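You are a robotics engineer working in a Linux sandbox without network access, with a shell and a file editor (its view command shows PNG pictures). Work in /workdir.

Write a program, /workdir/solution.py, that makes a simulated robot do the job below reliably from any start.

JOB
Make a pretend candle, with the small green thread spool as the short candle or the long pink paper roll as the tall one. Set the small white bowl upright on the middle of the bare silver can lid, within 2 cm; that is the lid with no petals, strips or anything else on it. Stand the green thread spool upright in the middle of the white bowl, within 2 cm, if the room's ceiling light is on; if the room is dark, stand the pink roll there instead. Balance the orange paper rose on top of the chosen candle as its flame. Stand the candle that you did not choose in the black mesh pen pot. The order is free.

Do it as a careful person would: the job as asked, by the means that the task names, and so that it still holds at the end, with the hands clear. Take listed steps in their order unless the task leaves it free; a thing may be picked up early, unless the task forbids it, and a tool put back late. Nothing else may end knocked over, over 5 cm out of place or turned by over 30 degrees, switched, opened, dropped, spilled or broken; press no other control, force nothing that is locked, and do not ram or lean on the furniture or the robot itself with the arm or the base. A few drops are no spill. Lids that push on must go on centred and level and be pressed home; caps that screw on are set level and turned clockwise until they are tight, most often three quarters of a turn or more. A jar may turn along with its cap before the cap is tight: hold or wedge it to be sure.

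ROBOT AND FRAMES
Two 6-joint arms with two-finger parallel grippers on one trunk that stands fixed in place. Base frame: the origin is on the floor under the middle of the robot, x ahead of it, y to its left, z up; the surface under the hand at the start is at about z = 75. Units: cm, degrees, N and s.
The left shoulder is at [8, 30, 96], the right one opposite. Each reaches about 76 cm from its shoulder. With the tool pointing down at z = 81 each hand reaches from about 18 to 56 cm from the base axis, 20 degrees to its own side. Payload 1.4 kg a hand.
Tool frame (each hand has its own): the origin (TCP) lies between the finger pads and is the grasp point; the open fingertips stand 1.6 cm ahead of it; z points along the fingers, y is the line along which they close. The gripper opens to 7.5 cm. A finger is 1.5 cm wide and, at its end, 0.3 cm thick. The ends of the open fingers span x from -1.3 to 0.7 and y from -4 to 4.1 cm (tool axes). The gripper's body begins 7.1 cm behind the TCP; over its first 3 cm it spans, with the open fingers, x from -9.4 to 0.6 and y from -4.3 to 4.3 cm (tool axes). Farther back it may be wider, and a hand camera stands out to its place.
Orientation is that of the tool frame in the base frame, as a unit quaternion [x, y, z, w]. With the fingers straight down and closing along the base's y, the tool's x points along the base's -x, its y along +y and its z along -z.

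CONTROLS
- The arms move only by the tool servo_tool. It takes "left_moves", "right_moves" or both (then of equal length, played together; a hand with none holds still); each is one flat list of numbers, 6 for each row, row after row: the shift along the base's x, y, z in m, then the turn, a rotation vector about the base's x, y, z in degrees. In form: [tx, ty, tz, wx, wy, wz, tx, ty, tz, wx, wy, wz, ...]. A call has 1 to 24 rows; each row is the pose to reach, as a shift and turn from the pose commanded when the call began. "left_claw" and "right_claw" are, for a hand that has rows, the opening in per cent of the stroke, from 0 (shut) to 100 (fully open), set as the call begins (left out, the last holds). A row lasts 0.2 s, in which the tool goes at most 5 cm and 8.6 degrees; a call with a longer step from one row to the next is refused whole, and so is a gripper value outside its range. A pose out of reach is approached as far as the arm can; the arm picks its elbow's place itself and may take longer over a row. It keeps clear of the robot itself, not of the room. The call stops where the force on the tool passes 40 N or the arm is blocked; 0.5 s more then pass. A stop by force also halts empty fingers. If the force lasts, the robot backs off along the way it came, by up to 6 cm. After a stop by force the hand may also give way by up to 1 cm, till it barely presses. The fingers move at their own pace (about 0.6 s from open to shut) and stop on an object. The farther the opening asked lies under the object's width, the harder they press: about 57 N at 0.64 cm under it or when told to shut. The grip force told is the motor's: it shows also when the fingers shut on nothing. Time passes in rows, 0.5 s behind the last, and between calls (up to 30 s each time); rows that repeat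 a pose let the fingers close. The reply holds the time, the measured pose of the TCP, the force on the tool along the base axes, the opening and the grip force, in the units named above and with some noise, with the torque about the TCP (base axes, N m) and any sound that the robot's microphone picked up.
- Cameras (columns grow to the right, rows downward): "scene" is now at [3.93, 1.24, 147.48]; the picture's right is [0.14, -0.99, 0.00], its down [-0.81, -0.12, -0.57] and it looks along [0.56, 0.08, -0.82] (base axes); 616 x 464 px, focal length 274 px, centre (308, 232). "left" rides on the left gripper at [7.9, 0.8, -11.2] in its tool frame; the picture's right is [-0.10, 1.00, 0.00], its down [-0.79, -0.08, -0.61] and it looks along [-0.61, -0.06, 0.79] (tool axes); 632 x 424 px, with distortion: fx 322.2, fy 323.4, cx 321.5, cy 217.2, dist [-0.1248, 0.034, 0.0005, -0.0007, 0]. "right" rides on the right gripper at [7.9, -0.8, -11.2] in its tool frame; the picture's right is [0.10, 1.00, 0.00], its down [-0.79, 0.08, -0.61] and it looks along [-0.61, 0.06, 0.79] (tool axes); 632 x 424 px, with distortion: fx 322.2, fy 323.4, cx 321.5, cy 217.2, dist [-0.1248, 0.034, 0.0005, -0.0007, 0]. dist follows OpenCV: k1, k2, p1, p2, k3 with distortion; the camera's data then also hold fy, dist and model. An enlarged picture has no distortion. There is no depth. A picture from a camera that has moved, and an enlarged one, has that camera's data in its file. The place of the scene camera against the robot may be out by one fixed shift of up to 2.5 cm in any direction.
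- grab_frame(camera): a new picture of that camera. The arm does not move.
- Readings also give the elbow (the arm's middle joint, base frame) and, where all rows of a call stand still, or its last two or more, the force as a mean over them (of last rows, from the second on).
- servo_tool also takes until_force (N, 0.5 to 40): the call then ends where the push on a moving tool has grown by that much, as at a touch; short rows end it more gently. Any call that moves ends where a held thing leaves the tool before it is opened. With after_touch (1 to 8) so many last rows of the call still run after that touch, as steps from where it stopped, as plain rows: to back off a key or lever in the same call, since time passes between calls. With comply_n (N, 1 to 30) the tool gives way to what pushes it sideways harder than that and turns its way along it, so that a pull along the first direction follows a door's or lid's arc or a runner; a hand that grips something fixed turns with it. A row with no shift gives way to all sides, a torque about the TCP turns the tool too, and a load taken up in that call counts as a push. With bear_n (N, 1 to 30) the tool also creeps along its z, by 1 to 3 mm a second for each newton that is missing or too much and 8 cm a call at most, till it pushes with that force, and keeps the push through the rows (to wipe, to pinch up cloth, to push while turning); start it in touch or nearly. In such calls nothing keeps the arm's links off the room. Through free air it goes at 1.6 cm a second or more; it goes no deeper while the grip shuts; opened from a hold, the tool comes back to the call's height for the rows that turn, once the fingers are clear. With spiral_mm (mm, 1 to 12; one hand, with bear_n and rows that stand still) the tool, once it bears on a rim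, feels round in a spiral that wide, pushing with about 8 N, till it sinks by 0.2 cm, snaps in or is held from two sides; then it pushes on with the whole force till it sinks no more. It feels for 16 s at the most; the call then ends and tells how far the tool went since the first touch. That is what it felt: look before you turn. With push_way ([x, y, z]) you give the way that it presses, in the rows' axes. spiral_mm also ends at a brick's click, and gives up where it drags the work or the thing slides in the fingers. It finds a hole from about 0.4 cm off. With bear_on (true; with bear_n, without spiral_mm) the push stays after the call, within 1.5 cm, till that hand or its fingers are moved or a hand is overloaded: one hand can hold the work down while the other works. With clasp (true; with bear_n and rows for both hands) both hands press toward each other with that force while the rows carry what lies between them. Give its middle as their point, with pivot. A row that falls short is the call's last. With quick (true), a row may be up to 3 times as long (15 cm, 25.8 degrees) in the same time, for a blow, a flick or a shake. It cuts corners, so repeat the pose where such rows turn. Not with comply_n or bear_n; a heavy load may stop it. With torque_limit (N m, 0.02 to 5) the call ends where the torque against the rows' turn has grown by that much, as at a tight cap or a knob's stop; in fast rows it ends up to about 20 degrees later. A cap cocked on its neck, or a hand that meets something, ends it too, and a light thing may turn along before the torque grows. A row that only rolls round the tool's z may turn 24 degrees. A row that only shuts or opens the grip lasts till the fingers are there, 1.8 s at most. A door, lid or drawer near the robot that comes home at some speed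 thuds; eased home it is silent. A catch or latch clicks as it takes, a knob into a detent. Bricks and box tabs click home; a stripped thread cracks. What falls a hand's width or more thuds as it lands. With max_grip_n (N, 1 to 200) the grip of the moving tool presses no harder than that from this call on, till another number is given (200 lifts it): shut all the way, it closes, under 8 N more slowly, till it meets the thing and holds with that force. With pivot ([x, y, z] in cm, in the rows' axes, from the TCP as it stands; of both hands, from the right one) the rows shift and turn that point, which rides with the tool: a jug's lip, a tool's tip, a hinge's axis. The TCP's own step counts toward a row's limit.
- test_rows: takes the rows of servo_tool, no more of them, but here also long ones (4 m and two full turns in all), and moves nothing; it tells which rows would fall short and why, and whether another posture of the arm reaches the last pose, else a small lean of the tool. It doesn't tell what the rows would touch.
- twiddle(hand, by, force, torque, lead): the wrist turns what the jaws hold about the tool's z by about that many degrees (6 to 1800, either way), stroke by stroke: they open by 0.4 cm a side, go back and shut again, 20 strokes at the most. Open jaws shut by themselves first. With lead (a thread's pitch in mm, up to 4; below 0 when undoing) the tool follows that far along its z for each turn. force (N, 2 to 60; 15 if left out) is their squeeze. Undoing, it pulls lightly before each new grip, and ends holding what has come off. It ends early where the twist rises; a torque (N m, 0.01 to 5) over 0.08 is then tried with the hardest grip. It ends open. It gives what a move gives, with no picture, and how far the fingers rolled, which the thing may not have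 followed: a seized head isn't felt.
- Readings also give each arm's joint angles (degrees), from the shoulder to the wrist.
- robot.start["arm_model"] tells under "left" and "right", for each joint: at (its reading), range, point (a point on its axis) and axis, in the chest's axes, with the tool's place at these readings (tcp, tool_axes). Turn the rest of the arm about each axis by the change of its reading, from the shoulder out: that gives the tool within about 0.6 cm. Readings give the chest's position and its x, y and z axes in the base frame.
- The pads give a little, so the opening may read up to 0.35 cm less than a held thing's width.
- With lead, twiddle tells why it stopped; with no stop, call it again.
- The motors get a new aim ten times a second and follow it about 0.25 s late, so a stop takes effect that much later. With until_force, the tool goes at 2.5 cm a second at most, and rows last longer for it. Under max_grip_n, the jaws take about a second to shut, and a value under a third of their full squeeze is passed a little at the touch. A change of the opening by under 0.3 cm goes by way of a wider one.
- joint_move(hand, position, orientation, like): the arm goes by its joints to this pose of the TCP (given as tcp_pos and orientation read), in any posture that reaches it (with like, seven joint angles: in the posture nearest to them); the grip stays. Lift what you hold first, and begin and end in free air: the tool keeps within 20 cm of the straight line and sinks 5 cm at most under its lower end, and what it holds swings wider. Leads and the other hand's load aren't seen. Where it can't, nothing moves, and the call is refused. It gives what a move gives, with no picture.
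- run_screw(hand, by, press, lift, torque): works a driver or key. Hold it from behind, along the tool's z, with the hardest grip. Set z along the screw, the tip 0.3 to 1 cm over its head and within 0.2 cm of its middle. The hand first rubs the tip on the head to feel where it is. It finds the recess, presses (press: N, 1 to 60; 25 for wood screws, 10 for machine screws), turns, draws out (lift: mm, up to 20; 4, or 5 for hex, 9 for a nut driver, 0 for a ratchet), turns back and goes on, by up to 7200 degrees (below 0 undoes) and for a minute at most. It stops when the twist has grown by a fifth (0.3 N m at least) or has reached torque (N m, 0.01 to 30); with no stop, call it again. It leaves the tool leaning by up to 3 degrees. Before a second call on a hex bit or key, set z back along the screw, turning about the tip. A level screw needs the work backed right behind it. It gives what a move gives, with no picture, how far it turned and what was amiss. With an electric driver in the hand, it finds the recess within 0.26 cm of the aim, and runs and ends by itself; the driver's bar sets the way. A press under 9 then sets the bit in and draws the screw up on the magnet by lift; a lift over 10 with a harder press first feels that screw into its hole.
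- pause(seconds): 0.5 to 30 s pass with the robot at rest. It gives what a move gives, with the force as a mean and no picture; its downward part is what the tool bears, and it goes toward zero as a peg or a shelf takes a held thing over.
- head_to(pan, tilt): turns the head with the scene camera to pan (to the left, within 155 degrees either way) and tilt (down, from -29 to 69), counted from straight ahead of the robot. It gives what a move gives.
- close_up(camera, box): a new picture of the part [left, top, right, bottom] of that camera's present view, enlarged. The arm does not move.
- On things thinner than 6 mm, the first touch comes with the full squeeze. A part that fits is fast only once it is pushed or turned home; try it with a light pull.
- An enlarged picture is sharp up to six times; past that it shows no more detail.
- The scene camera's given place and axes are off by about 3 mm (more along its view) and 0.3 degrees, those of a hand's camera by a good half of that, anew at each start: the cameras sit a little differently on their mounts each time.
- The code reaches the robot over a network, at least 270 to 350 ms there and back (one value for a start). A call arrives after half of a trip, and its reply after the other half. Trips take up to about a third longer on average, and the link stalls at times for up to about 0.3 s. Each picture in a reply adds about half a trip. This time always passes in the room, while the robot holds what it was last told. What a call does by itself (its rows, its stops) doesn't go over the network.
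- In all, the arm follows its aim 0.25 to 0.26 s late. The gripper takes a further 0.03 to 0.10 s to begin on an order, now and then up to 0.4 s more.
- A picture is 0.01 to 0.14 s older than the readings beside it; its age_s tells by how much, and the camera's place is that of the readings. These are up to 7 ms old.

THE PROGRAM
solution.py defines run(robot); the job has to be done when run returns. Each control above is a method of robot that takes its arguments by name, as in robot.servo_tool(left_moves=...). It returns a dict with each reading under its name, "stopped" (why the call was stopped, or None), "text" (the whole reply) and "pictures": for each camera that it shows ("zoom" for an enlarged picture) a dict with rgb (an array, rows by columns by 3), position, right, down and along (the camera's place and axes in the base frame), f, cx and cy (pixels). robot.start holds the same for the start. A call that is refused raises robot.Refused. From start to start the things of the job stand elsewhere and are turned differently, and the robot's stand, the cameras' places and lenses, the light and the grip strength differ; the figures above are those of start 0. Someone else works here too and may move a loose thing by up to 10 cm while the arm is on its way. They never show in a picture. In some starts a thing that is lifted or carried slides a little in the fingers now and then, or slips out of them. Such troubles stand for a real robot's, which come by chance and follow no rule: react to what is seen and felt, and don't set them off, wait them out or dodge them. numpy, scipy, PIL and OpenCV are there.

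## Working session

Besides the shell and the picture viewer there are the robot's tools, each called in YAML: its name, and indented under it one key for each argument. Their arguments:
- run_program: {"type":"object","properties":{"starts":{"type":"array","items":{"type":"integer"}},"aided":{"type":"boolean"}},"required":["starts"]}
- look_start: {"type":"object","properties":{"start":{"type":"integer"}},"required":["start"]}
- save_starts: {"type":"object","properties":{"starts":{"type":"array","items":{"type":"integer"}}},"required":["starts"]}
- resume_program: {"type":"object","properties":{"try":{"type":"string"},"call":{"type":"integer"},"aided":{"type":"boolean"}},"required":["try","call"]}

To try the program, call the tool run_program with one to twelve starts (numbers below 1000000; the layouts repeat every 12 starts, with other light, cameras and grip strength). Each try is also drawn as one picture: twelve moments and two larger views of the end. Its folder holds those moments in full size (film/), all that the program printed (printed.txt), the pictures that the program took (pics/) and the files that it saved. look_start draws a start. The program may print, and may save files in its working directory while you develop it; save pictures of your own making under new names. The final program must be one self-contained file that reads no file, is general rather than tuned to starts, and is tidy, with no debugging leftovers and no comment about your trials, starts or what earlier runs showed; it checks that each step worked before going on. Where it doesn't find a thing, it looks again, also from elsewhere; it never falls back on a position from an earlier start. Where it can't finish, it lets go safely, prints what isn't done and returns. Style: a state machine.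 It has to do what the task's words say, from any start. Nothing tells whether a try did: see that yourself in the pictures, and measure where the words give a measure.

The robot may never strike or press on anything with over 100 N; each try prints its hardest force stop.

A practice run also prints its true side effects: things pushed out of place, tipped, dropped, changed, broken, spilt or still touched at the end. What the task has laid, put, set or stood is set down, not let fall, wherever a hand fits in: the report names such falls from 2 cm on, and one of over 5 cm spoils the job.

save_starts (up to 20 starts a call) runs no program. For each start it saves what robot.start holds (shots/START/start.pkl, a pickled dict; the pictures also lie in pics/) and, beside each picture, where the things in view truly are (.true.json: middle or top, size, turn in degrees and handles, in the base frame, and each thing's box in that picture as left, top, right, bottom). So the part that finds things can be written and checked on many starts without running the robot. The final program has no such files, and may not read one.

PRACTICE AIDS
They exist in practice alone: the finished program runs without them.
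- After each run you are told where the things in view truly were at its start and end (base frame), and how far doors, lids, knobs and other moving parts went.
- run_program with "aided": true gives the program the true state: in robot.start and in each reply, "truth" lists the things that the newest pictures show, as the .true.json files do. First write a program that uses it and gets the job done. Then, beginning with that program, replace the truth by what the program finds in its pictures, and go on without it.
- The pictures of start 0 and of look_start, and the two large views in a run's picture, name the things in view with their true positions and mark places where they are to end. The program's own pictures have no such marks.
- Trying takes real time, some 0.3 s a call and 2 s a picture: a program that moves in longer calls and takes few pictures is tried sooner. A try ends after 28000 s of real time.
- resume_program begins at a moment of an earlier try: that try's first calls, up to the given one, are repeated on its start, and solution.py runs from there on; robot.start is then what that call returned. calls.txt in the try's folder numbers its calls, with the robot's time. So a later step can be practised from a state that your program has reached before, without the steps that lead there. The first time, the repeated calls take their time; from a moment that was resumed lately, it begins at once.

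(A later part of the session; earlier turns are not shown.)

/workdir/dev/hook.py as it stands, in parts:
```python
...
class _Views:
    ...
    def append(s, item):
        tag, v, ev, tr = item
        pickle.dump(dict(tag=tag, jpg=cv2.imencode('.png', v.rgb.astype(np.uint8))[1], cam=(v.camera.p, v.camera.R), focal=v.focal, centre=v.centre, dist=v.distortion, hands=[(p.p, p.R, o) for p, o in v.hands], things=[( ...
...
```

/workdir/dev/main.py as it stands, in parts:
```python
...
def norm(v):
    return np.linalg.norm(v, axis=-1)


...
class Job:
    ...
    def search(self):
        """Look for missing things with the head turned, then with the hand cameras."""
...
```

```bash
cd /workdir && for s in 70000 71001 72002 73003 80008 81009 82014 83015; do echo == $s; sed -n '/plan rose/,$p' runs/023_start$s/dev.txt | grep -e FAULT -e triangulate -e TROUBLE -e 'plan ' | sed "s/'name': 'paper rose', //; s/'size.*'yaw/yaw/; s/array//g; s/, 'foot_top.*//" | cut -c1-190; done; sed -n '/plan rose/,$p' runs/023_start71001/dev.txt | sed -n 1,22p | cut -c1-170; grep -B8 -A1 'left the tool' runs/023_start80008/dev.txt | head -12 | cut -c1-170
```

```text
== 70000
  plan rose spool left [48.33 13.52 81.35] [0. 0. 1.] pick [48.5  -4.74 77.14] [ 0.3  -0.17 -0.94]
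  FAULT slip at [49.24 10.73 86.36] goal [48.33 13.52 80.15]
  TROUBLE carry injected drop
  triangulate 29 ('rose[ 0.43 -0.81 -0.15]t4/0', ([49.03,  9.29, 79.95]), ([-0.01, -0.08,  1.  ])) {'centre': [48.6, 10.1, 80.1], yaw': -98.0, 'tilt': 0
  plan rose spool right [48.34 13.51 81.35] [0. 0. 1.] pick [49.02  9.19 81.32] [ 0.12  0.69 -0.71]
== 71001
  plan rose spool right [35.77  0.8  81.35] [0. 0. 1.] pick [49.01 -6.26 77.14] [ 0.26  0.22 -0.94]
  TROUBLE grasp the rose is not in the fingers
  triangulate 28 ('rose[-0.35 -0.79 -0.  ]t0/0', ([46.55, -8.19, 76.2 ]), ([-0.,  0.,  1.])) {'centre': [46.9, -7.4, 76.2], yaw': 2.0, 'tilt': 0
  plan rose spool left [35.77  0.8  81.35] [0. 0. 1.] pick [46.55 -8.19 77.14] [ 0.26 -0.22 -0.94]
  FAULT slip at [38.07 -1.23 84.15] goal [35.77  0.8  80.15]
  TROUBLE carry injected drop
  triangulate 37 ('rose[-0.25 -0.7  -0.07]t4/7', ([38.55, -2.  , 80.03]), ([0.05, 0.05, 1.  ])) {'centre': [38.8, -1.3, 80.1], yaw': -5.0, 'tilt': 7
  plan rose spool left [35.77  0.79 81.35] [0. 0. 1.] pick [38.62 -1.93 81.47] [ 0.02 -0.38 -0.92]
== 72002
  plan rose spool right [49.1  -5.56 81.35] [0. 0. 1.] pick [ 47.38 -20.58  77.14] [ 0.34  0.06 -0.94]
  TROUBLE approach the rose is not where it was
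  triangulate 28 ('rose[-1.   -0.75  0.  ]t0/0', ([ 55.2 , -17.05,  76.2 ]), ([-0., -0.,  1.])) {'centre': [56.2, -16.3, 76.2], yaw': -80.0, 'tilt': 0
  plan rose spool right [49.1  -5.55 81.35] [0. 0. 1.] pick [ 55.2  -17.05  77.14] [ 0.34 -0.06 -0.94]
  FAULT slip at [ 52.28 -10.33  83.21] goal [49.1  -5.55 80.15]
  TROUBLE carry injected drop
  triangulate 37 ('rose[-1.19 -0.79  0.02]t65/72', ([ 51.31, -11.79,  77.42]), ([ 0.29, -0.86,  0.42])) {'centre': [52.5, -11.0, 77.4], yaw': -41.0, 'tilt': 72
  plan rose None right [ 52.  -20.   76.2] [0. 0. 1.] pick [ 51.31 -11.79  77.92] [ 0.  0. -1.]
  plan rose spool right [49.1  -5.56 81.35] [0. 0. 1.] pick [ 50.1  -19.83  77.14] [ 0.3   0.17 -0.94]
== 73003
  plan rose spool left [35.31 -2.81 81.35] [0. 0. 1.] pick [45.54 -6.6  77.14] [ 0.26 -0.22 -0.94]
  FAULT slip at [38.18 -4.07 84.04] goal [35.31 -2.81 80.15]
  TROUBLE carry injected drop
  triangulate 29 ('rose[-0.33  0.84 -0.06]t43/81', ([42.57, -4.26, 77.24]), ([ 0.54, -0.41,  0.74])) {'centre': [42.9, -5.1, 77.3], yaw': -114.0, 'tilt': 81
  plan rose None right [47.  -5.  76.2] [0. 0. 1.] pick [43.08 -4.65 77.93] [-0.25  0.32 -0.91]
  TROUBLE approach the rose is not where it was
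  triangulate 37 ('rose[-0.35  0.87 -0.35]t30/81', ([42.55, -4.23, 76.95]), ([ 0.46, -0.19,  0.86])) {'centre': [42.9, -5.1, 77.3], yaw': -114.0, 'tilt': 81
  plan rose None right [47.  -5.  76.2] [0. 0. 1.] pick [42.99 -4.41 77.77] [-0.16  0.08 -0.98]
  triangulate 50 ('spool[-0.18  0.88 -0.  ]t0/0', ([35.32, -2.82, 78.  ]), ([-0., -0.,  1.])) {'name': 'thread spool', 'centre': [35.5, -3.7, 78.0], yaw': -61.0, 'tilt': 0
  plan rose spool left [35.32 -2.82 81.35] [0. 0. 1.] pick [45.24 -5.93 77.14] [ 0.26 -0.22 -0.94]
== 80008
  plan rose spool left [49.25 12.93 81.35] [0. 0. 1.] pick [49.69 -5.18 77.14] [ 0.26 -0.22 -0.94]
  FAULT slip at [50.01 10.14 86.01] goal [49.25 12.93 80.15]
  TROUBLE carry injected drop
  triangulate 29 ('rose[ 1.62 -1.16 -0.28]t71/72', ([50.62,  4.54, 77.12]), ([ 0.09, -0.94,  0.33])) {'centre': [49.0, 5.7, 77.4], yaw': -57.0, 'tilt': 72
  plan rose None right [52.   0.  76.2] [0. 0. 1.] pick [50.62  4.54 78.06] [-0.05  0.5  -0.87]
  TROUBLE carry the right arm was stopped: stopped in row 24 (right hand): the held thing left the tool; the commanded pose is now the measured one
  triangulate 38 ('rose[ 1.48 -1.23 -0.  ]t0/0', ([54.78,  9.07, 76.2 ]), ([0., 0., 1.])) {'centre': [53.3, 10.3, 76.2], yaw': -179.0, 'tilt': 0
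  plan rose spool left [49.3  12.95 81.35] [0. 0. 1.] pick [54.78  9.07 77.1 ] [ 0.15 -0.09 -0.98]
== 81009
  plan rose spool right [36.    2.94 81.35] [0. 0. 1.] pick [49.16 -4.2  77.14] [ 0.26  0.22 -0.94]
  FAULT slip at [41.61  1.21 84.06] goal [36.    2.94 80.15]
  TROUBLE carry injected drop
  triangulate 29 ('rose[-0.54  1.3   0.1 ]t0/168', ([45.56,  0.3 , 76.2 ]), ([-0., -0.,  1.])) {'centre': [46.1, -1.0, 76.1], yaw': 90.0, 'tilt': 168
  plan rose spool left [36.06  2.95 81.35] [0. 0. 1.] pick [45.56  0.3  77.14] [ 0.3  -0.17 -0.94]
== 82014
  plan rose spool left [43.56 10.95 81.35] [0. 0. 1.] pick [ 34.78 -21.3   77.08] [-0.22 -0.6  -0.77]
  TROUBLE approach the rose is not where it was
  triangulate 28 ('rose[-0.95 -0.48  0.  ]t0/0', ([ 26.55, -16.28,  76.2 ]), ([0., 0., 1.])) {'centre': [27.5, -15.8, 76.2], yaw': 117.0, 'tilt': 0
  plan rose spool left [43.56 10.95 81.35] [0. 0. 1.] pick [ 26.55 -16.28  77.14] [ 0.06 -0.34 -0.94]
  FAULT slip at [43.34  9.09 84.13] goal [43.56 10.95 80.15]
  TROUBLE carry injected drop
  triangulate 37 None {'centre': [44.0, 8.6, 80.3], yaw': 153.0, 'tilt': 44
== 83015
  plan rose spool left [38.81  9.22 81.35] [0. 0. 1.] pick [45.09 -3.86 77.14] [ 0.26 -0.22 -0.94]
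  FAULT slip at [39.76  7.89 87.17] goal [38.81  9.22 80.15]
  TROUBLE carry injected drop
  triangulate 29 ('rose[ 1.35 -0.22 -0.3 ]t35/43', ([38.95,  6.68, 80.3 ]), ([-0.04, -0.57,  0.82])) {'centre': [37.6, 6.9, 80.6], yaw': 178.0, 'tilt': 43
  plan rose None right [47.   0.  76.2] [0. 0. 1.] pick [38.9   5.86 81.48] [ 0.03  0.82 -0.57]
  plan rose spool right [38.81  9.17 81.35] [0. 0. 1.] pick [47.21  0.38 77.14] [ 0.34 -0.06 -0.94]
  plan rose spool right [35.77  0.8  81.35] [0. 0. 1.] pick [49.01 -6.26 77.14] [ 0.26  0.22 -0.94]
APPROACH #97 t=151.7
    #98 r 1 [0. 0. 0.] [0. 0. 0.] -> [ 26.57 -43.95 100.98] F [-1.  2. -3.] w 7.51  
    #99 r 24 [ 23.04  32.32 -14.57] [ 0. -5. 59.] -> [ 49.58 -11.95  86.91] F [-10.  -4.  -1.] w 7.51  
    #100 r 5 [-0.8  6.2 -2.8] [ 0. -0.  7.] -> [48.7  -5.77 83.9 ] F [-7. -3.  0.] w 7.51  
    #101 r 1 [ 0.1   0.33 -0.29] [ 1. -3.  0.] -> [48.82 -5.4  82.57] F [10.  5. -2.] w 7.51  
    #102 r 1 [-0.02 -0.04  1.04] [ 1. -1.  0.] -> [48.86 -5.38 83.91] F [ 4.  2. -1.] w 7.51  
  lost ['pot']
  look 22 err [-0.64 -1.35 -0.26] [-2.4  1.3  0.9] {'rose': 1.0, 'bowl': 1.0, 'spool': 0.91}
  confirm True rose[-0.4  -0.72  0.  ]t0/0 
    #105 r 4 [ 0.28  0.18 -3.55] [-0. -1. -1.] -> [49.42 -4.92 81.63] F [1. 0. 2.] w 7.51  
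    #106 r 2 [-0.28 -0.28 -1.27] [-1.  1. -0.] -> [49.05 -5.26 80.26] F [ 0. -0.  2.] w 7.51  
  look 23 err [-0.6  -1.46 -0.18] [-2.2  1.2  1.2] {'lid': 1.0, 'rose': 1.0, 'bowl': 1.0, 'spool': 1.0}
  confirm True rose[-0.45 -0.71  0.  ]t0/0 
    #108 r 2 [ 0.19  0.34 -1.46] [-0.  0. -0.] -> [48.83 -5.12 78.46] F [-3. -2.  1.] w 7.51  
    #109 r 1 [0.41 0.2  0.34] [ 0. -1. -0.] -> [49.31 -4.92 78.74] F [-4. -1.  2.] w 7.51  
GRASP #109 t=182.2
    #110 r 2 [ 0.13  0.17 -1.42] [0. 0. 0.] -> [49.52 -4.72 77.41] F [-5. -4.  1.] w 7.51  
    #111 r 1 [0. 0. 0.] [0. 0. 0.] -> [49.89 -4.52 77.46] F [ 0. -1.  2.] w 0.0  
  TROUBLE grasp the rose is not in the fingers
RECOVER #111 t=188.9
    #112 r 1 [0. 0. 0.] [0. 0. 0.] -> [49.88 -4.52 77.45] F [ 0. -2.  0.] w 0.0  
    #136 r 1 [0.17 0.21 0.3 ] [ 0. -0. -0.] -> [48.82  6.4  79.17] F [4. 2. 0.] w 7.49  
    #137 r 1 [0. 0. 0.] [0. 0. 0.] -> [48.93  6.41 79.13] F [-3. -1.  2.] w 5.32  
    #138 r 4 [0.  0.  3.5] [ 0.  0. -0.] -> [48.49  6.19 81.13] F [-1. -1. -1.] w 5.32  
    #139 r 2 [0.44 0.22 1.5 ] [ 1. -1.  0.] -> [48.92  6.41 82.66] F [ 5.  2. -3.] w 5.32  
  look 34 err [ 1.79 -1.74 -1.35] [-3.3 -0.5 -0.1] {'roll': 1.0, 'bowl': 1.0, 'spool': 0.45, 'rose': 1.0}
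  load [-0.35 -0.06  0.79] [-0.65 -0.   -0.76] rose[ 1.55 -1.05 -0.35]t71/73 1.0
CARRY #140 t=263.2
    #141 r 4 [0. 0. 6.] [-0.  0.  0.] -> [49.01  6.43 88.5 ] F [-0.  0. -4.] w 5.32  
    #142 r 24 [-1.01 -3.62 -6.13] [-18. -63.  89.] -> [47.98  2.78 82.95] F [ 2.  2. -1.] w 4.21 stopped in row 24 (right hand): the held thing left the tool; the command
  TROUBLE carry the right arm was stopped: stopped in row 24 (right hand): the held thing left the tool; the commanded pose is now the measured one
RECOVER #142 t=272.7
```

```bash
cd /workdir && cat > dev/holds.py <<'EOF'
import glob,re,sys,numpy as np,collections
np.set_printoptions(suppress=True,precision=2,linewidth=200)
R=collections.defaultdict(list)
for f in sorted(glob.glob('runs/0[12]*/dev.txt')):
    if f<'runs/013': continue
    name=None; on=False
    for l in open(f):
        if l.startswith('  plan'): name=l.split()[1]
        if l.startswith('GRASP'): on=True; w=[]; L=[]; end=''
        if on:
            k=re.search(r' w ([\d.]+)',l)
            if k: w.append(float(k[1]))
            k=re.match(r'  load \[(.*?)\] \[(.*?)\]',l)
            if k: L.append([*map(float,k[1].split()),*map(float,k[2].split())])
            if 'left the tool' in l: end='SLIP'
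            if l.startswith(('RELEASE','RECOVER')) or 'FAULT' in l:
                on=False; w=np.array(w)
                if len(w)>2:
                    w=w[np.argmax(w<w[0]-.3):]; R[name].append((f[5:-8],w,np.array(L),end))
for n,v in R.items():
    print(n,len(v),'width pct',np.percentile([w[0] for _,w,_,_ in v],[5,50,95]))
    X=np.array([L[0] for _,_,L,_ in v if len(L)]); print('  middle in tool pct',np.percentile(X[:,0],[5,50,95]),np.percentile(X[:,2],[5,50,95]))
    for f,w,L,end in v:
        d=np.linalg.norm(L[-1,:3]-L[0,:3]) if len(L) else 0
        if end or np.ptp(w)>.12 or (d>.7 and n!='roll'): print('   ',f,end,'w',w[0],w[len(w)//2],w[-1],'first',L[:1,:3],'last',L[-1:,:3]) if len(L) else print('   ',f,end,w[:4])
EOF
python3 dev/holds.py
```

```text
bowl 67 width pct [0.39 0.53 0.72]
  middle in tool pct [-0.14  0.33  0.9 ] [2.13 2.45 2.77]
    014_start14004  w 0.55 0.55 2.51 first [[ 0.83 -3.8   2.36]] last [[ 0.83 -3.8   2.36]]
    015_start18010  w 0.33 0.34 2.39 first [[ 1.05 -3.63  2.55]] last [[ 0.94 -3.62  2.55]]
spool 80 width pct [1.61 2.6  2.66]
  middle in tool pct [-0.41  0.44  1.21] [0.36 0.69 1.38]
    014_start10000  w 2.65 2.65 4.62 first [[0.31 0.04 0.74]] last [[0.31 0.04 0.74]]
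    014_start10000  w 2.29 2.24 2.24 first [[-0.56  0.06  0.82]] last [[-0.06  0.11 -0.21]]
    015_start11006  w 2.61 2.61 4.6 first [[ 0.32 -0.08  0.85]] last [[ 0.3  -0.06  0.87]]
    018_start11006  w 2.63 2.63 4.63 first [[ 0.29 -0.12  0.69]] last [[ 0.37 -0.03  0.73]]
    018_start30003  w 2.59 2.59 4.58 first [[ 0.36 -0.08  0.76]] last [[ 0.36 -0.08  0.76]]
    018_start31001  w 2.58 2.58 4.59 first [[0.57 0.12 0.52]] last [[0.69 0.01 0.36]]
    018_start31001  w 2.5 2.19 2.18 first [[-0.42 -0.04  0.78]] last [[-0.33 -0.09  0.53]]
    018_start37008  w 2.64 2.64 4.66 first [[ 1.07 -0.08  0.71]] last [[ 1.07 -0.08  0.71]]
    018_start41004  w 2.63 2.63 4.64 first [[0.58 0.1  0.84]] last [[0.62 0.11 0.86]]
    020_start49 SLIP w 2.66 2.66 1.75 first [[2.09 0.16 1.47]] last [[2.09 0.16 1.47]]
rose 79 width pct [4.94 5.14 5.45]
  middle in tool pct [0.03 0.36 0.74] [0.49 0.74 1.19]
    014_start12002  w 5.1 5.1 7.12 first [[0.22 0.   0.91]] last [[ 0.17 -0.01  1.  ]]
    014_start15005  w 5.12 5.12 7.14 first [[ 0.57 -0.08  0.8 ]] last [[ 0.52 -0.09  0.92]]
    015_start12002  w 5.47 5.47 7.47 first [[ 0.04 -0.02  0.66]] last [[-0.15  0.01  0.69]]
    015_start12012  w 4.98 4.93 6.94 first [[ 0.38 -0.03  0.7 ]] last [[ 0.37 -0.04  0.84]]
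    015_start19011  w 5.1 5.1 7.05 first [[0.59 0.15 0.69]] last [[0.59 0.15 0.69]]
    015_start19011 SLIP [5.02 5.01 3.91]
    023_start80008 SLIP w 5.32 5.32 4.21 first [[-0.35 -0.06  0.79]] last [[-0.35 -0.06  0.79]]
roll 54 width pct [2.04 2.08 2.11]
  middle in tool pct [-4.47  3.07  5.94] [-0.2   1.82  3.85]
    015_start13007  w 2.09 2.09 4.08 first [[3.03 0.06 1.47]] last [[3.03 0.06 1.47]]
    015_start16008  w 2.06 2.06 4.06 first [[ 3.11 -0.13  0.43]] last [[ 3.11 -0.13  0.43]]
    018_start33010  w 2.08 2.08 4.08 first [[4.14 0.04 2.33]] last [[4.14 0.04 2.33]]
```

```bash
cd /workdir && ls && wc -l src/*.py && cat dev/build.sh && ls runs | tail -20
```

```text
dev
pics
runs
shots
solution.py
src
src_v1
src_v2
src_v3
start0
  301 src/a_geometry.py
  465 src/b_vision.py
  168 src/c_arms.py
  253 src/d_planner.py
  474 src/e_job.py
 1661 total
cd /workdir; cat src/*.py > dev/main.py
if [ "$1" = dev ]; then cat dev/main.py dev/hook.py $2 > solution.py; fi
if [ "$1" = final ]; then cp dev/main.py solution.py; fi
021_start60052
021_start60065
021_start60078
021_start60091
022_start155557
022_start482906
022_start60104
022_start60117
022_start60130
022_start60143
022_start731215
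022_start907340
023_start70000
023_start71001
023_start72002
023_start73003
023_start80008
023_start81009
023_start82014
023_start83015
```

```bash
cd /workdir && cat src/a_geometry.py src/b_vision.py
```

```text
"""Build a pretend candle on the bare can lid and stand the spare candle in the pen pot.

The head camera surveys the table, and the hand cameras tie each hand to what was surveyed.
A state machine then moves one thing at a time and checks the result with a new survey.
Lengths are in cm and angles in degrees.
"""
from collections import Counter
from contextlib import suppress
from dataclasses import dataclass
from enum import Enum, auto
from itertools import combinations, product

import cv2
import numpy as np
from scipy import ndimage
from scipy.spatial.transform import Rotation, Slerp

TABLE = 75.0
TABLE_EDGE = 24.0
X, Y, UP = np.eye(3)
FINGERS_DOWN = np.diag([-1.0, 1.0, -1.0])


# ---------------------------------------------------------------- geometry

def norm(v):
    return np.linalg.norm(v, axis=-1)


def unit(v):
    return v / np.maximum(norm(v), 1e-9)[..., None]


def turn(vector):
    return Rotation.from_rotvec(np.array(vector, float), degrees=True).as_matrix()


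def turn_vector(matrix):
    return Rotation.from_matrix(matrix).as_rotvec(degrees=True)


def angle_between(a, b):
    return np.degrees(np.arccos(np.clip(np.sum(a * b, axis=-1), -1, 1)))


def across(axis):
    """A unit vector at right angles to axis, level where that is possible."""
    return unit(np.cross(UP if abs(axis[2]) < 0.9 else X, axis))


def swing(a, b):
    """The shortest turn that takes the direction a to b."""
    hinge = np.cross(a, b)
    return turn((unit(hinge) if norm(hinge) > 1e-6 else across(a)) * angle_between(a, b))


def apart(a, b):
    """Level distance between two points."""
    return norm((a - b)[..., :2])


def heading(angle):
    return turn(UP * angle) @ X


@dataclass
class Pose:
    """A place p and an orientation R, or a stack of them."""
    p: np.ndarray
    R: np.ndarray

    @staticmethod
    def about(pivot, shift, rotation):
        R = turn(rotation)
        return Pose(pivot + shift - R @ pivot, R)

    def __getitem__(self, index):
        return Pose(self.p[index], self.R[index])

    def __matmul__(self, other):
        return Pose(self.p + (self.R @ other.p[..., None])[..., 0], self.R @ other.R)

    def inverse(self):
        return Pose(-self.R.T @ self.p, self.R.T)

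    def shifted(self, shift):
        return Pose(self.p + shift, self.R)

    def apply(self, points):
        return points @ np.swapaxes(self.R, -1, -2) + self.p[..., None, :]

    def way_back(self):
        """The direction in which an open hand comes to a thing and leaves it."""
        return unit(UP - self.R[..., 2])


def join(*paths):
    return Pose(np.concatenate([path.p for path in paths]),
                np.concatenate([path.R for path in paths]))


def line(start, end):
    rotation = turn_vector(end.R @ start.R.T)
    count = 2 + int(max(norm(end.p - start.p) / 1.5, norm(rotation) / 5))
    share = np.linspace(0, 1, count)[:, None]
    return Pose(start.p + share * (end.p - start.p), turn(share * rotation) @ start.R)


def pointing(yaw, tilt, lean=0):
    """Fingers down, then tilted forward, leant to the left and turned about the vertical."""
    return turn(UP * yaw) @ turn(X * lean) @ turn(Y * -tilt) @ FINGERS_DOWN


STILL = Pose(np.zeros(3), np.eye(3))


# ---------------------------------------------------------------- the things and the hand

@dataclass(frozen=True)
class Shape:
    """A body of revolution, measured up its axis from the middle of its foot."""
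    radius: float
    height: float
    solids: tuple          # rings of material: inner radius, outer radius, from, to
    outlines: tuple = ()   # tint, (radius, height) at both ends, lowest height that shows well
    roughness: float = 0.04
    floor: float = 0.0     # height at which another thing stands in or on it


SHAPES = {
    'lid': Shape(4.75, 0.2, ((0, 4.75, 0, 0.2),),
                 (('bright', (4.68, 0.03), (4.68, 0.12), 0),), floor=0.15),
    'bowl': Shape(4.95, 3.7, ((0, 2.9, 0, 0.7), (2.7, 4.1, 0.6, 1.4), (4.0, 4.6, 1.3, 2.6),
                              (4.3, 4.95, 2.6, 3.7)),
                  (('bright', (4.3, 1.3), (4.98, 3.55), 3.5),), floor=0.7),
    'spool': Shape(1.4, 4.3, ((0, 1.4, 0, 0.35), (0, 1.2, 0.35, 3.95), (0, 1.4, 3.95, 4.3)),
                   (('green', (1.22, 0.8), (1.27, 3.5), 0), ('bright', (1.38, 3.9), (1.38, 4.2), 0),
                    ('bright', (1.38, 0.05), (1.38, 0.35), 0)), floor=4.3),
    'rose': Shape(2.6, 2.4, ((0, 2.4, 0, 2.3),),
                  (('orange', (2.15, 0), (2.55, 2.0), 0),), roughness=0.2),
    'roll': Shape(1.1, 20.4, ((0, 1.1, 0, 20.4),),
                  (('pink', (1.12, 0), (1.12, 20.4), 0),), floor=20.4),
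    'pot': Shape(4.0, 9.8, ((0, 4.0, 0, 0.4), (3.7, 4.0, 0, 9.8)), floor=0.4),
}


@dataclass
class Thing:
    name: str
    foot: np.ndarray
    axis: np.ndarray

    @staticmethod
    def centred(name, middle, axis):
        return Thing(name, middle - axis * SHAPES[name].height / 2, axis)

    @property
    def shape(self):
        return SHAPES[self.name]

    @property
    def middle(self):
        return self.foot + self.axis * self.shape.height / 2

    @property
    def seat(self):
        """Where the foot of another thing comes to rest in or on this one."""
        return self.foot + self.axis * self.shape.floor

    @property
    def tilt(self):
        return angle_between(self.axis, UP)

    @property
    def bottom(self):
        return self.points()[:, 2].min()

    @property
    def lying(self):
        return self.name in ('spool', 'roll') and self.tilt > 45

    def moved(self, pose):
        return Thing(self.name, pose.p + pose.R @ self.foot, pose.R @ self.axis)

    def motion_to(self, other):
        R = swing(self.axis, other.axis)
        return Pose(other.foot - R @ self.foot, R)

    def flipped(self):
        return Thing.centred(self.name, self.middle, -self.axis)

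    def spokes(self, angles):
        first = across(self.axis)
        return np.outer(np.cos(angles), first) + np.outer(np.sin(angles), np.cross(self.axis, first))

    def ring(self, radius, height, count=24):
        angles = np.linspace(0, 2 * np.pi, count, endpoint=False)
        return self.foot + height * self.axis + radius * self.spokes(angles)

    def points(self):
        return np.concatenate([self.ring(radius, height, 4 + int(4 * radius))
                               for _, radius, low, high in self.shape.solids
                               for height in np.linspace(low, high, 2 + int((high - low) / 2))])

    def distance(self, points):
        """Distance of points from the thing's material, below zero inside it."""
        offset = points - self.foot
        h = offset @ self.axis
        r = np.sqrt(np.maximum(np.sum(offset * offset, axis=-1) - h * h, 0))
        nearest = np.inf
        for inner, outer, low, high in self.shape.solids:
            dr = np.maximum(r - outer, inner - r) if inner else r - outer
            dh = np.maximum(h - high, low - h)
            gap = np.hypot(np.maximum(dr, 0), np.maximum(dh, 0)) + np.minimum(np.maximum(dr, dh), 0)
            nearest = np.minimum(nearest, gap)
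        return nearest

    def gap(self, other):
        return min(self.distance(other.points()).min(), other.distance(self.points()).min())

    def rests_on(self, other):
        return self.bottom > max(other.bottom, TABLE) + 0.3 and self.gap(other) < 0.6

    def outline(self, eye, lower, upper, lowest):
        """Points and outward normals on the outline that a cone of the thing shows to eye."""
        (r0, h0), (r1, h1) = lower, upper
        offset = eye - self.foot
        eye_height = offset @ self.axis
        eye_radius = norm(offset - eye_height * self.axis)
        first = across(self.axis)
        facing = np.arctan2(offset @ np.cross(self.axis, first), offset @ first)
        limit = (r0 + (r1 - r0) / (h1 - h0) * (eye_height - h0)) / max(eye_radius, 1e-6)
        angles = np.linspace(0, 2 * np.pi, 24 + 8 * int(r1), endpoint=False)
        wall_seen = np.cos(angles - facing) > limit
        points, tangents = [], []
        for radius, height, end_seen in ((r0, h0, eye_height < h0), (r1, h1, eye_height > h1)):
            if height >= lowest:
                spokes = self.spokes(angles[wall_seen != end_seen])
                points.append(self.foot + height * self.axis + radius * spokes)
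                tangents.append(np.cross(self.axis, spokes))
        if abs(limit) < 1 and h0 >= lowest and h1 - h0 > 1:
            share = np.linspace(0.1, 0.9, 5 + int(1.2 * (h1 - h0)))[:, None]
            for spoke in self.spokes(facing + np.array([-1, 1]) * np.arccos(limit)):
                rise = (h1 - h0) * self.axis + (r1 - r0) * spoke
                points.append(self.foot + h0 * self.axis + r0 * spoke + share * rise)
                tangents.append(np.tile(rise, (len(share), 1)))
        points, tangents = np.concatenate(points), np.concatenate(tangents)
        normals = unit(np.cross(tangents, points - eye))
        outward = points - self.foot - (h0 + h1) / 2 * self.axis
        return points, normals * np.sign(np.sum(normals * outward, axis=1))[:, None]


# Cross sections of a finger in tool axes: z, smallest x, thickness.
FINGER = ((1.6, -1.3, 0.3), (0.8, -1.9, 0.4), (0, -2.6, 0.6), (-1, -3.5, 0.9), (-2, -4.5, 1.4),
          (-3, -6.0, 2.0), (-4, -8.0, 2.6), (-5, -9.8, 2.9), (-7.1, -9.8, 2.9))
FINGER_EDGE = 0.7
# Body, wrist, camera bracket and camera as boxes in tool axes: lowest and highest corner.
HAND_BOXES = (((-9.4, -4.5, -10.1), (0.6, 4.5, -7.1)), ((-7.6, -3.3, -25), (-1.1, 3.3, -10.1)),
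              ((-1.1, -1.5, -13), (7, 1.5, -11)), ((6.2, -2.8, -14), (10.4, 2.8, -9.8)))
LENS = np.array([7.9, 0.0, -11.2])


def hand_boxes(opening):
    boxes = list(HAND_BOXES)
    for (front, _, _), (z, back, thickness) in zip(FINGER, FINGER[1:]):
        for near in (opening / 2, -opening / 2 - thickness):
            boxes.append(((back, near, z), (FINGER_EDGE, near + thickness, front)))
    return np.array(boxes)


def corners(boxes):
    return np.array([corner for low, high in boxes for corner in product(*zip(low, high))])


def fingertip_drop(R):
    """How far the lowest fingertip corner lies below the TCP."""
    z, back, _ = FINGER[0]
    return max(-(R @ (x, 0, z))[2] for x in (back, FINGER_EDGE))


def hand_gap(poses, opening, points):
    """For each pose, how near the hand comes to any of the points."""
    local = ((points - poses.p[:, None]) @ poses.R).astype(np.float32)
    nearest = np.full(len(local), np.inf)
    for low, high in hand_boxes(opening).astype(np.float32):
        outside = local - np.clip(local, low, high)
        nearest = np.minimum(nearest, np.einsum('npi,npi->np', outside, outside).min(axis=1))
    return np.sqrt(nearest)


def hand_hides(pose, opening, eye, points, margin):
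    """Which points the hand at pose hides from eye."""
    into_tool = pose.inverse()
    eye, points = into_tool.apply(eye[None])[0], into_tool.apply(points)
    boxes = hand_boxes(opening)
    if norm(eye - LENS) < 3:
        boxes = np.delete(boxes, (2, 3), axis=0)
    walls = boxes + np.array([-margin, margin])[:, None]
    crossings = (walls - eye)[None] / (points - eye + 1e-9)[:, None, None]
    enter, leave = crossings.min(axis=2).max(axis=2), crossings.max(axis=2).min(axis=2)
    return np.any((enter < leave) & (enter < 1) & (leave > 0), axis=1)


# ---------------------------------------------------------------- pictures

EDGE_STEP = {'bright': 0.06, 'pink': 0.1, 'orange': 0.1, 'green': 0.05}
BLOOM = {'bright': 0.25, 'pink': 0.6, 'orange': 0.1, 'green': 0.0}     # pixels by which a tint spreads
DARK = 45       # mean grey value of a picture of an unlit room, at most


class View:
    """A picture with its camera, and the hands (pose, opening) that may be in it."""

    def __init__(self, picture, correction, hands=()):
        self.rgb = picture['rgb'].astype(np.float32)
        self.rgb *= max(1, DARK / (self.rgb.mean() + 1))
        self.size = np.array(self.rgb.shape[1::-1])
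        axes = np.array([picture['right'], picture['down'], picture['along']]).T
        self.camera = correction @ Pose(np.array(picture['position']), axes)
        self.focal = np.array([picture['f'], picture.get('fy', picture['f'])])
        self.centre = np.array([picture['cx'], picture['cy']]) - 0.5
        self.distortion = picture.get('dist', (0, 0))[:2]
        self.hands = hands
        self.tints = {}

    @property
    def eye(self):
        return self.camera.p

    def depth(self, points):
        return (points - self.eye) @ self.camera.R[:, 2]

    def scale(self, point):
        """Pixels per cm at a point."""
        return self.focal[0] / max(self.depth(point), 5.0)

    def bend(self, flat):
        r2 = np.sum(flat * flat, axis=-1, keepdims=True)
        return 1 + r2 * (self.distortion[0] + r2 * self.distortion[1])

    def project(self, points):
        local = (points - self.eye) @ self.camera.R
        flat = local[..., :2] / np.maximum(local[..., 2:], 1.0)
        return self.centre + self.focal * flat * self.bend(flat)

    def at_height(self, pixels, z):
        """Where pixels lie, if they lie at the height z."""
        flat = bent = (pixels - self.centre) / self.focal
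        for _ in range(4):
            flat = bent / self.bend(flat)
        rays = flat @ self.camera.R[:, :2].T + self.camera.R[:, 2]
        return self.eye + rays * (z - self.eye[2]) / np.minimum(rays[..., 2:], -0.05)

    def shows(self, points, border=4):
        pixels = self.project(points)
        return np.all((pixels > border) & (pixels < self.size - border), axis=-1) & (self.depth(points) > 3)

    def tint(self, name):
        """How bright, pink, orange or green each pixel is, on a scale of about 0 to 1."""
        if not self.tints:
            r, g, b = cv2.split(cv2.GaussianBlur(self.rgb, (0, 0), 0.7))
            level = np.maximum(np.maximum(r, g), b) + 25
            tints = {'bright': np.minimum(g, (r + b) / 2) / 255,
                     'pink': np.minimum(r - g, 2 * b - 1.4 * g) / level,
                     'orange': np.minimum(np.minimum(r - b, 3 * (g - b)), 2 * (r - g)) / level,
                     'green': (g - np.maximum(r, b)) / level,
                     'colourful': (level - 25 - np.minimum(np.minimum(r, g), b)) / level}
            self.tints = {key: np.maximum(value, 0) for key, value in tints.items()}
        return self.tints[name]


def sample(image, pixels):
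    grid = np.atleast_2d(pixels[..., 0]).astype(np.float32), np.atleast_2d(pixels[..., 1]).astype(np.float32)
    values = cv2.remap(image, *grid, cv2.INTER_LINEAR, borderMode=cv2.BORDER_REPLICATE)
    return values.reshape(pixels.shape[:-1])


class Contour:
    """The part of a thing's outline that a view should show."""

    def __init__(self, view, thing, others):
        self.view, self.thing = view, thing
        self.scale = view.scale(thing.middle)
        parts = [thing.outline(view.eye, *outline[1:]) for outline in thing.shape.outlines]
        points, normals = (np.concatenate(column) for column in zip(*parts))
< truncated lines 386-468 >
..., *(np.radians(np.cross(axis, arms)) for axis in axes.T)]
            slopes = [np.sum((view.project(contour.points + 0.01 * move) - contour.pixels)
                             * contour.normals, axis=1) / 0.01 for move in moves]
            share = min(1.0, 12 / len(offsets))
            rows.append(np.column_stack([*slopes, offsets, np.full(len(offsets), slack), found * share]))
        if not rows:
            break
        table = np.concatenate(rows)
        slopes, (offsets, slack, share) = table[:, :6], table[:, 6:].T
        change = np.zeros(6)
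        for widen in (8, 4, 2, 1, 1, 1):
            trust = share / (slack ** 2 + ((offsets - slopes @ change) / widen) ** 2)
            change = np.linalg.solve(slopes.T * trust @ slopes + weight,
                                     slopes.T * trust @ offsets - weight @ state)
        state += change
    return Pose.about(pivot, axes @ state[:3], axes @ state[3:])


def landmark_motion(view, landmarks, others, pivot, spread, reach):
    """The motion that brings the landmarks to where the view shows them, and the ones that bear it out.

    Any of them may have been moved since it was surveyed, so each is also left out in turn.
    """
    fixed = [other for other in others if all(other is not thing for thing in landmarks)]
    landmarks = [thing for thing in landmarks if view.shows(thing.points(), -20 * reach).any()]
    best_score, best = -np.inf, None
    for chosen in (landmarks, [], *combinations(landmarks, max(len(landmarks) - 1, 0))):
        motion = register([view], chosen, others, pivot, spread, reach)
        moved = [thing.moved(motion) for thing in landmarks]
        shares = [support([view], thing, moved + fixed) or 0 for thing in moved]
        score = np.sum(np.square(shares)) - (norm(motion.apply(pivot[None])[0] - pivot) / (0.75 * reach)) ** 2
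        if score > best_score:
            best_score, best = score, (motion, [thing for thing, share in zip(moved, shares) if share > 0.4])
    motion, borne_out = best
    return register([view], borne_out, others, pivot, spread, 0.8) @ motion, borne_out


# How freely a thing is fitted: shifts along and turns about the base axes.
RESTING = (3, 3, 0.01, 0.01, 0.01, 20)
LOOSE = (1.5, 1.5, 0.7, 12, 12, 12)
STANDING = (1.5, 1.5, 0.01, 5, 5, 5)
# The same for a thing in the fingers, along and about the tool's axes.
IN_HAND = {'bowl': (0.6, 0.3, 0.5, 5, 8, 5), 'spool': (0.5, 0.3, 0.5, 3, 8, 3),
           'rose': (0.3, 0.3, 0.2, 1, 2, 1), 'roll': (0.5, 0.3, 0.05, 1, 1.5, 2)}
SURE = 0.55
BLUR_GAIN = 0.4     # blur makes things look this much nearer to the head camera


def refit(views, thing, others, spread=RESTING, reach=1.0, axes=np.eye(3)):
    """The thing as the views show it, and the support for that. A fit that loses support is dropped."""
    fitted = thing.moved(register(views, [thing], others, thing.middle, spread, reach, axes))
    before, after = support(views, thing, others), support(views, fitted, others)
    return (thing, before) if (before or 0) > (after or 0) + 0.1 else (fitted, after)


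# ---------------------------------------------------------------- finding things

CELL = 0.25
GRID = np.stack(np.meshgrid(np.arange(16, 70, CELL), np.arange(-62, 62, CELL), indexing='ij'), axis=-1)


def grid_at(z):
    return np.dstack([GRID, np.full(GRID.shape[:2], z)])


def ring_mean(image, radius):
    """The mean of a map of the table round a circle about each cell."""
    span = np.arange(-int(radius / CELL) - 2, int(radius / CELL) + 3)
    kernel = np.maximum(1 - np.abs(np.hypot(*np.meshgrid(span, span)) - radius / CELL), 0)
    return cv2.filter2D(image, -1, (kernel / kernel.sum()).astype(np.float32))


def peaks(score, least, count):
    cells = np.argwhere((score == ndimage.maximum_filter(score, 17)) & (score > least))
    return sorted(map(tuple, cells), key=lambda cell: -score[cell])[:count]


def table_level(view):
    return float(np.median(view.tint('bright')))


def find_pot(view, last):
    """The pen pot and its score: two thin dark rings, one over the other, on a dark foot.

    It is believed more readily where it was last seen.
    """
    shape = SHAPES['pot']
    bright = view.tint('bright')
    size = 2 * int(0.55 * view.scale(view.at_height(view.size / 2, TABLE))) + 1
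    closed = cv2.morphologyEx(bright, cv2.MORPH_CLOSE, cv2.getStructuringElement(cv2.MORPH_ELLIPSE, (size, size)))
    lines = np.minimum((closed - bright) / (closed + 0.02), 0.35)
    scores = []
    for height, radius in ((shape.height - 0.5, 3.85), (0.3, 3.7)):
        grid = grid_at(TABLE + height)
        flat = sample(lines, view.project(grid)) * view.shows(grid).astype(np.float32)
        scores.append(ring_mean(flat, radius) - ring_mean(flat, radius + 0.9))
    foot = ring_mean(sample(bright, view.project(grid)), 2.5)
    score = np.minimum(*scores) + (scores[0] + scores[1]) / 2
    if last:
        score[apart(grid, last.foot) < 1] *= 1.5
    score[(foot > 1.3 * table_level(view)) | ~view.shows(grid, 30)] = 0
    cell = np.unravel_index(score.argmax(), score.shape)
    return Thing('pot', grid_at(TABLE)[cell], UP), float(score[cell])


def looks_like(view, thing):
    """Tell the smooth white bowl from the ridged lid, and both from cloth and anything coloured."""
    bright = view.tint('bright')
    height = thing.shape.height
    rings = np.array([view.project(thing.ring(radius, height, 36)) for radius in np.arange(3.0, 4.35, 0.15)])
    values = sample(bright, rings)
    ridges = np.median(np.abs(np.diff(values, 2, axis=0)).mean(axis=0) / (values.mean(axis=0) + 0.01))
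    if np.median(values) < 1.3 * table_level(view):
        return False
    if thing.name == 'bowl':
        return ridges < 0.025 and np.median(sample(view.tint('colourful'), rings)) < 0.22
    face = np.array([view.project(thing.ring(radius, height, 36)) for radius in (0.5, 1.5, 2.5, 3.5)])
    bare = np.mean(sample(view.tint('colourful'), face) > 0.35) < 0.04
    around = sample(bright, view.project(thing.ring(5.6, height, 36)))
    return ridges >= 0.025 and bare and np.percentile(around, 75) < 0.8 * np.median(values)


def discs(view, name):
    """The bright discs of the size of the bowl or the lid, as such things standing on the table."""
    shape = SHAPES[name]
    flat = np.log(sample(view.tint('bright'), view.project(grid_at(TABLE + shape.height))) + 0.05)
    score = ring_mean(flat, shape.radius - 0.6) - ring_mean(flat, shape.radius + 0.6)
    score[~view.shows(grid_at(TABLE + shape.height), 30)] = 0
    return [Thing(name, grid_at(TABLE)[cell], UP) for cell in peaks(score, 0.25, 3)]


# Tint, its least strength, and the smallest and largest area in square cm.
PATCHES = {'roll': ('pink', 0.22, 6, 70), 'rose': ('orange', 0.3, 7, 45), 'spool': ('green', 0.12, 0.4, 13)}


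def patches(view, name):
    """The pixels of each patch that has the thing's colour and about its size."""
    if name not in PATCHES:
        return [view.project(disc.points()) for disc in discs(view, name)]
    tint, level, smallest, largest = PATCHES[name]
    labels, _ = ndimage.label(view.tint(tint) > level, np.ones((3, 3)))
    sizes = np.bincount(labels.ravel())
    found = []
    for label in 1 + np.argsort(-sizes[1:])[:12]:
        pixels = np.argwhere(labels == label)[:, ::-1].astype(float)
        place = view.at_height(pixels.mean(axis=0), TABLE + 2)
        if smallest < len(pixels) / view.scale(place) ** 2 < largest and place[0] < GRID[-1, 0, 0]:
            found.append(pixels)
    return found


def ends(points):
    """The two ends of a long, thin cloud of points."""
    middle = points.mean(axis=0)
    axis = np.linalg.svd(points - middle, full_matrices=False)[2][0]
    return middle + np.outer(np.percentile((points - middle) @ axis, (1, 99)), axis)


def roll_between(a, b):
    return Thing.centred('roll', (a + b) / 2, unit(b - a) * (1 if b[2] >= a[2] else -1))


HOLDERS = {'lid': (), 'bowl': ('lid',), 'spool': ('lid', 'bowl', 'pot'),
           'roll': ('bowl', 'pot'), 'rose': ('lid', 'bowl', 'spool', 'roll')}


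def resting(view, name, pixel, axis, world):
    """The ways in which the thing can rest on something with its middle at pixel."""
    shape = SHAPES[name]
    rise = shape.height / 2 if abs(axis[2]) > 0.5 else shape.radius
    holders = [world[holder] for holder in HOLDERS[name] if holder in world]
    ways = [Thing.centred(name, view.at_height(pixel, TABLE + rise), axis)]
    for holder in holders:
        middle = view.at_height(pixel, holder.seat[2] + rise)
        if holder.tilt < 20 and apart(middle, holder.seat) < max(holder.shape.radius - 1, 2.0):
            ways = ways[holder.name == 'lid':] + [Thing.centred(name, middle, axis)]
    return [way for way in ways if all(way.gap(holder) > -0.25 for holder in holders)]


def standing_rolls(view, pixels, world):
    """The ways in which a pink patch can be the roll standing in the bowl or the pot."""
    shape = SHAPES['roll']
    ways = []
    for holder in (world[holder] for holder in HOLDERS['roll'] if holder in world):
        along = unit(view.project(holder.seat + 10 * UP) - view.project(holder.seat))
        reach = pixels @ along
        tip = pixels[reach > reach.max() - 1.5 * shape.radius * view.scale(holder.seat)].mean(axis=0)
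        for lean in (0, 15, 27):
            top = view.at_height(tip, holder.seat[2] + shape.height * np.cos(np.radians(lean)))
            side = unit((top - holder.seat) * (1, 1, 0))
            axis = UP * np.cos(np.radians(lean)) + side * np.sin(np.radians(lean))
            roll = Thing('roll', top - axis * shape.height, axis)
            if apart(roll.foot, holder.seat) < 4:
                ways.append(roll)
    return ways


def guesses(view, name, world):
    """The level or upright poses in which the view may be showing the thing."""
    if name in ('bowl', 'lid'):
        for disc in discs(view, name):
            yield from resting(view, name, view.project(disc.middle), UP, world)
        return
    for pixels in patches(view, name):
        if name == 'roll':
            lying = roll_between(*ends(view.at_height(pixels, TABLE + SHAPES[name].radius)))
            holders = [world[holder] for holder in HOLDERS[name] if holder in world]
            if all(apart(lying.points(), holder.foot).min() > 2.5 for holder in holders):
                yield lying
            yield from standing_rolls(view, pixels, world)
        else:
            for axis in (UP, *map(heading, range(0, 180, 30))) if name == 'spool' else (UP,):
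                yield from resting(view, name, pixels.mean(axis=0), axis, world)


def slanting_guesses(head, hand, name):
    """The poses in which two views may be showing a thing that leans on another."""
    heights = TABLE + np.arange(1, 12, 0.25)
    for pixels in patches(head, name):
        if name == 'roll':
            rays = [[head.at_height(end, z) for z in heights[::2]] for end in ends(pixels)]
            yield roll_between(*max(product(*rays), key=lambda pair: (
                sample(hand.tint('pink'), hand.project(np.linspace(*pair))).mean()
                - 0.05 * abs(norm(pair[0] - pair[1]) - SHAPES[name].height))))
            continue
        ray = np.array([head.at_height(pixels.mean(axis=0), z) for z in heights])
        for other in patches(hand, name):
            misses = norm(hand.project(ray) - other.mean(axis=0)) / hand.scale(ray[0])
            if misses.min() < 2:
                for tilt, yaw in product((25, 60), range(0, 360, 45)):
                    yield Thing.centred(name, ray[misses.argmin()], turn(heading(yaw) * tilt) @ UP)


def settle(views, guess, others):
    """Fit a guess to the views, keeping it on what it rests on."""
    standing = guess.name == 'roll' and not guess.lying
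    return refit(views, guess, others, STANDING if standing else RESTING, 1.5)


def is_lid_covered(world):
    return 'lid' in world and 'bowl' in world and apart(world['lid'].foot, world['bowl'].foot) < 7


def find(views, name, world):
    """Search views from one camera for a thing; None if they do not show it for sure."""
    if name == 'pot':
        pot, score = max((find_pot(view, world.get(name)) for view in views), key=lambda result: result[1])
        return pot if score > 0.16 else None
    best, best_share = None, SURE
    others = list(world.values())
    for view in views:
        for guess in [*(other for other in others if other.name == name), *guesses(view, name, world)]:
            thing, _ = settle([view], guess, others)
            share = support(views, thing, others) or 0
            if share <= best_share or not view.shows(thing.points(), 2).all():
                continue
            if name in PATCHES or guess is world.get('lid') and is_lid_covered(world) or looks_like(view, thing):
                best, best_share = thing, share
    return best


def triangulate(head, hand, name, world):
    """Find a thing in whatever pose it has, from two views taken from different sides."""
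    others = list(world.values())
    best, best_score = None, SURE
    level = [(*settle([head, hand], guess, others), 0.12) for guess in guesses(head, name, world)]
    slanting = [(*refit([head, hand], guess, others, LOOSE, 1.0), 0) for guess in slanting_guesses(head, hand, name)]
    for thing, share, bonus in level + slanting:
        gaps = {'table': thing.bottom - TABLE, **{other.name: thing.gap(other) for other in others}}
        propped = any(gaps.get(prop, np.inf) < 1 for prop in ('table', 'bowl', 'pot'))
        possible = min(gaps.values()) > -0.9 and (propped or bonus > 0)
        if share is not None and share + bonus > best_score and possible:
            best, best_score = thing, share + bonus
    return best


def height_error(views, things):
    """How much too high the views' camera is taken to be, judged by how large things look."""
    errors = []
    for thing in things:
        for view in views:
            if view.shows(thing.points()).all():
                fitted, _ = refit([view], thing, things, (5, 5, 5, 0.01, 0.01, 20))
                errors.append(fitted.middle[2] - thing.middle[2] - BLUR_GAIN)
    return float(np.clip(np.mean(errors), -2.5, 2.5)) if errors else 0.0


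def clutter_map(view, things):
    """The pixels of a view that show something other than bare table and the job's things."""
    patch = view.project(grid_at(TABLE)[48:160:4, 120:-120:4])
    level = np.median(sample(view.tint('bright'), patch))
    mask = ((view.tint('bright') > 1.65 * level) | (view.tint('colourful') > 0.3)).astype(np.uint8)
    pixels = np.stack(np.meshgrid(*map(np.arange, view.size)), axis=-1)
    mask[view.at_height(pixels, TABLE)[..., 0] < TABLE_EDGE + 4] = 0
    for thing in things:
        hull = cv2.convexHull(view.project(thing.points()).astype(np.int32))
        cv2.fillConvexPoly(mask, hull, 0)
        cv2.polylines(mask, [hull], True, 0, 7)
    return cv2.GaussianBlur(cv2.dilate(mask, np.ones((9, 9))).astype(np.float32), (0, 0), 3)
```

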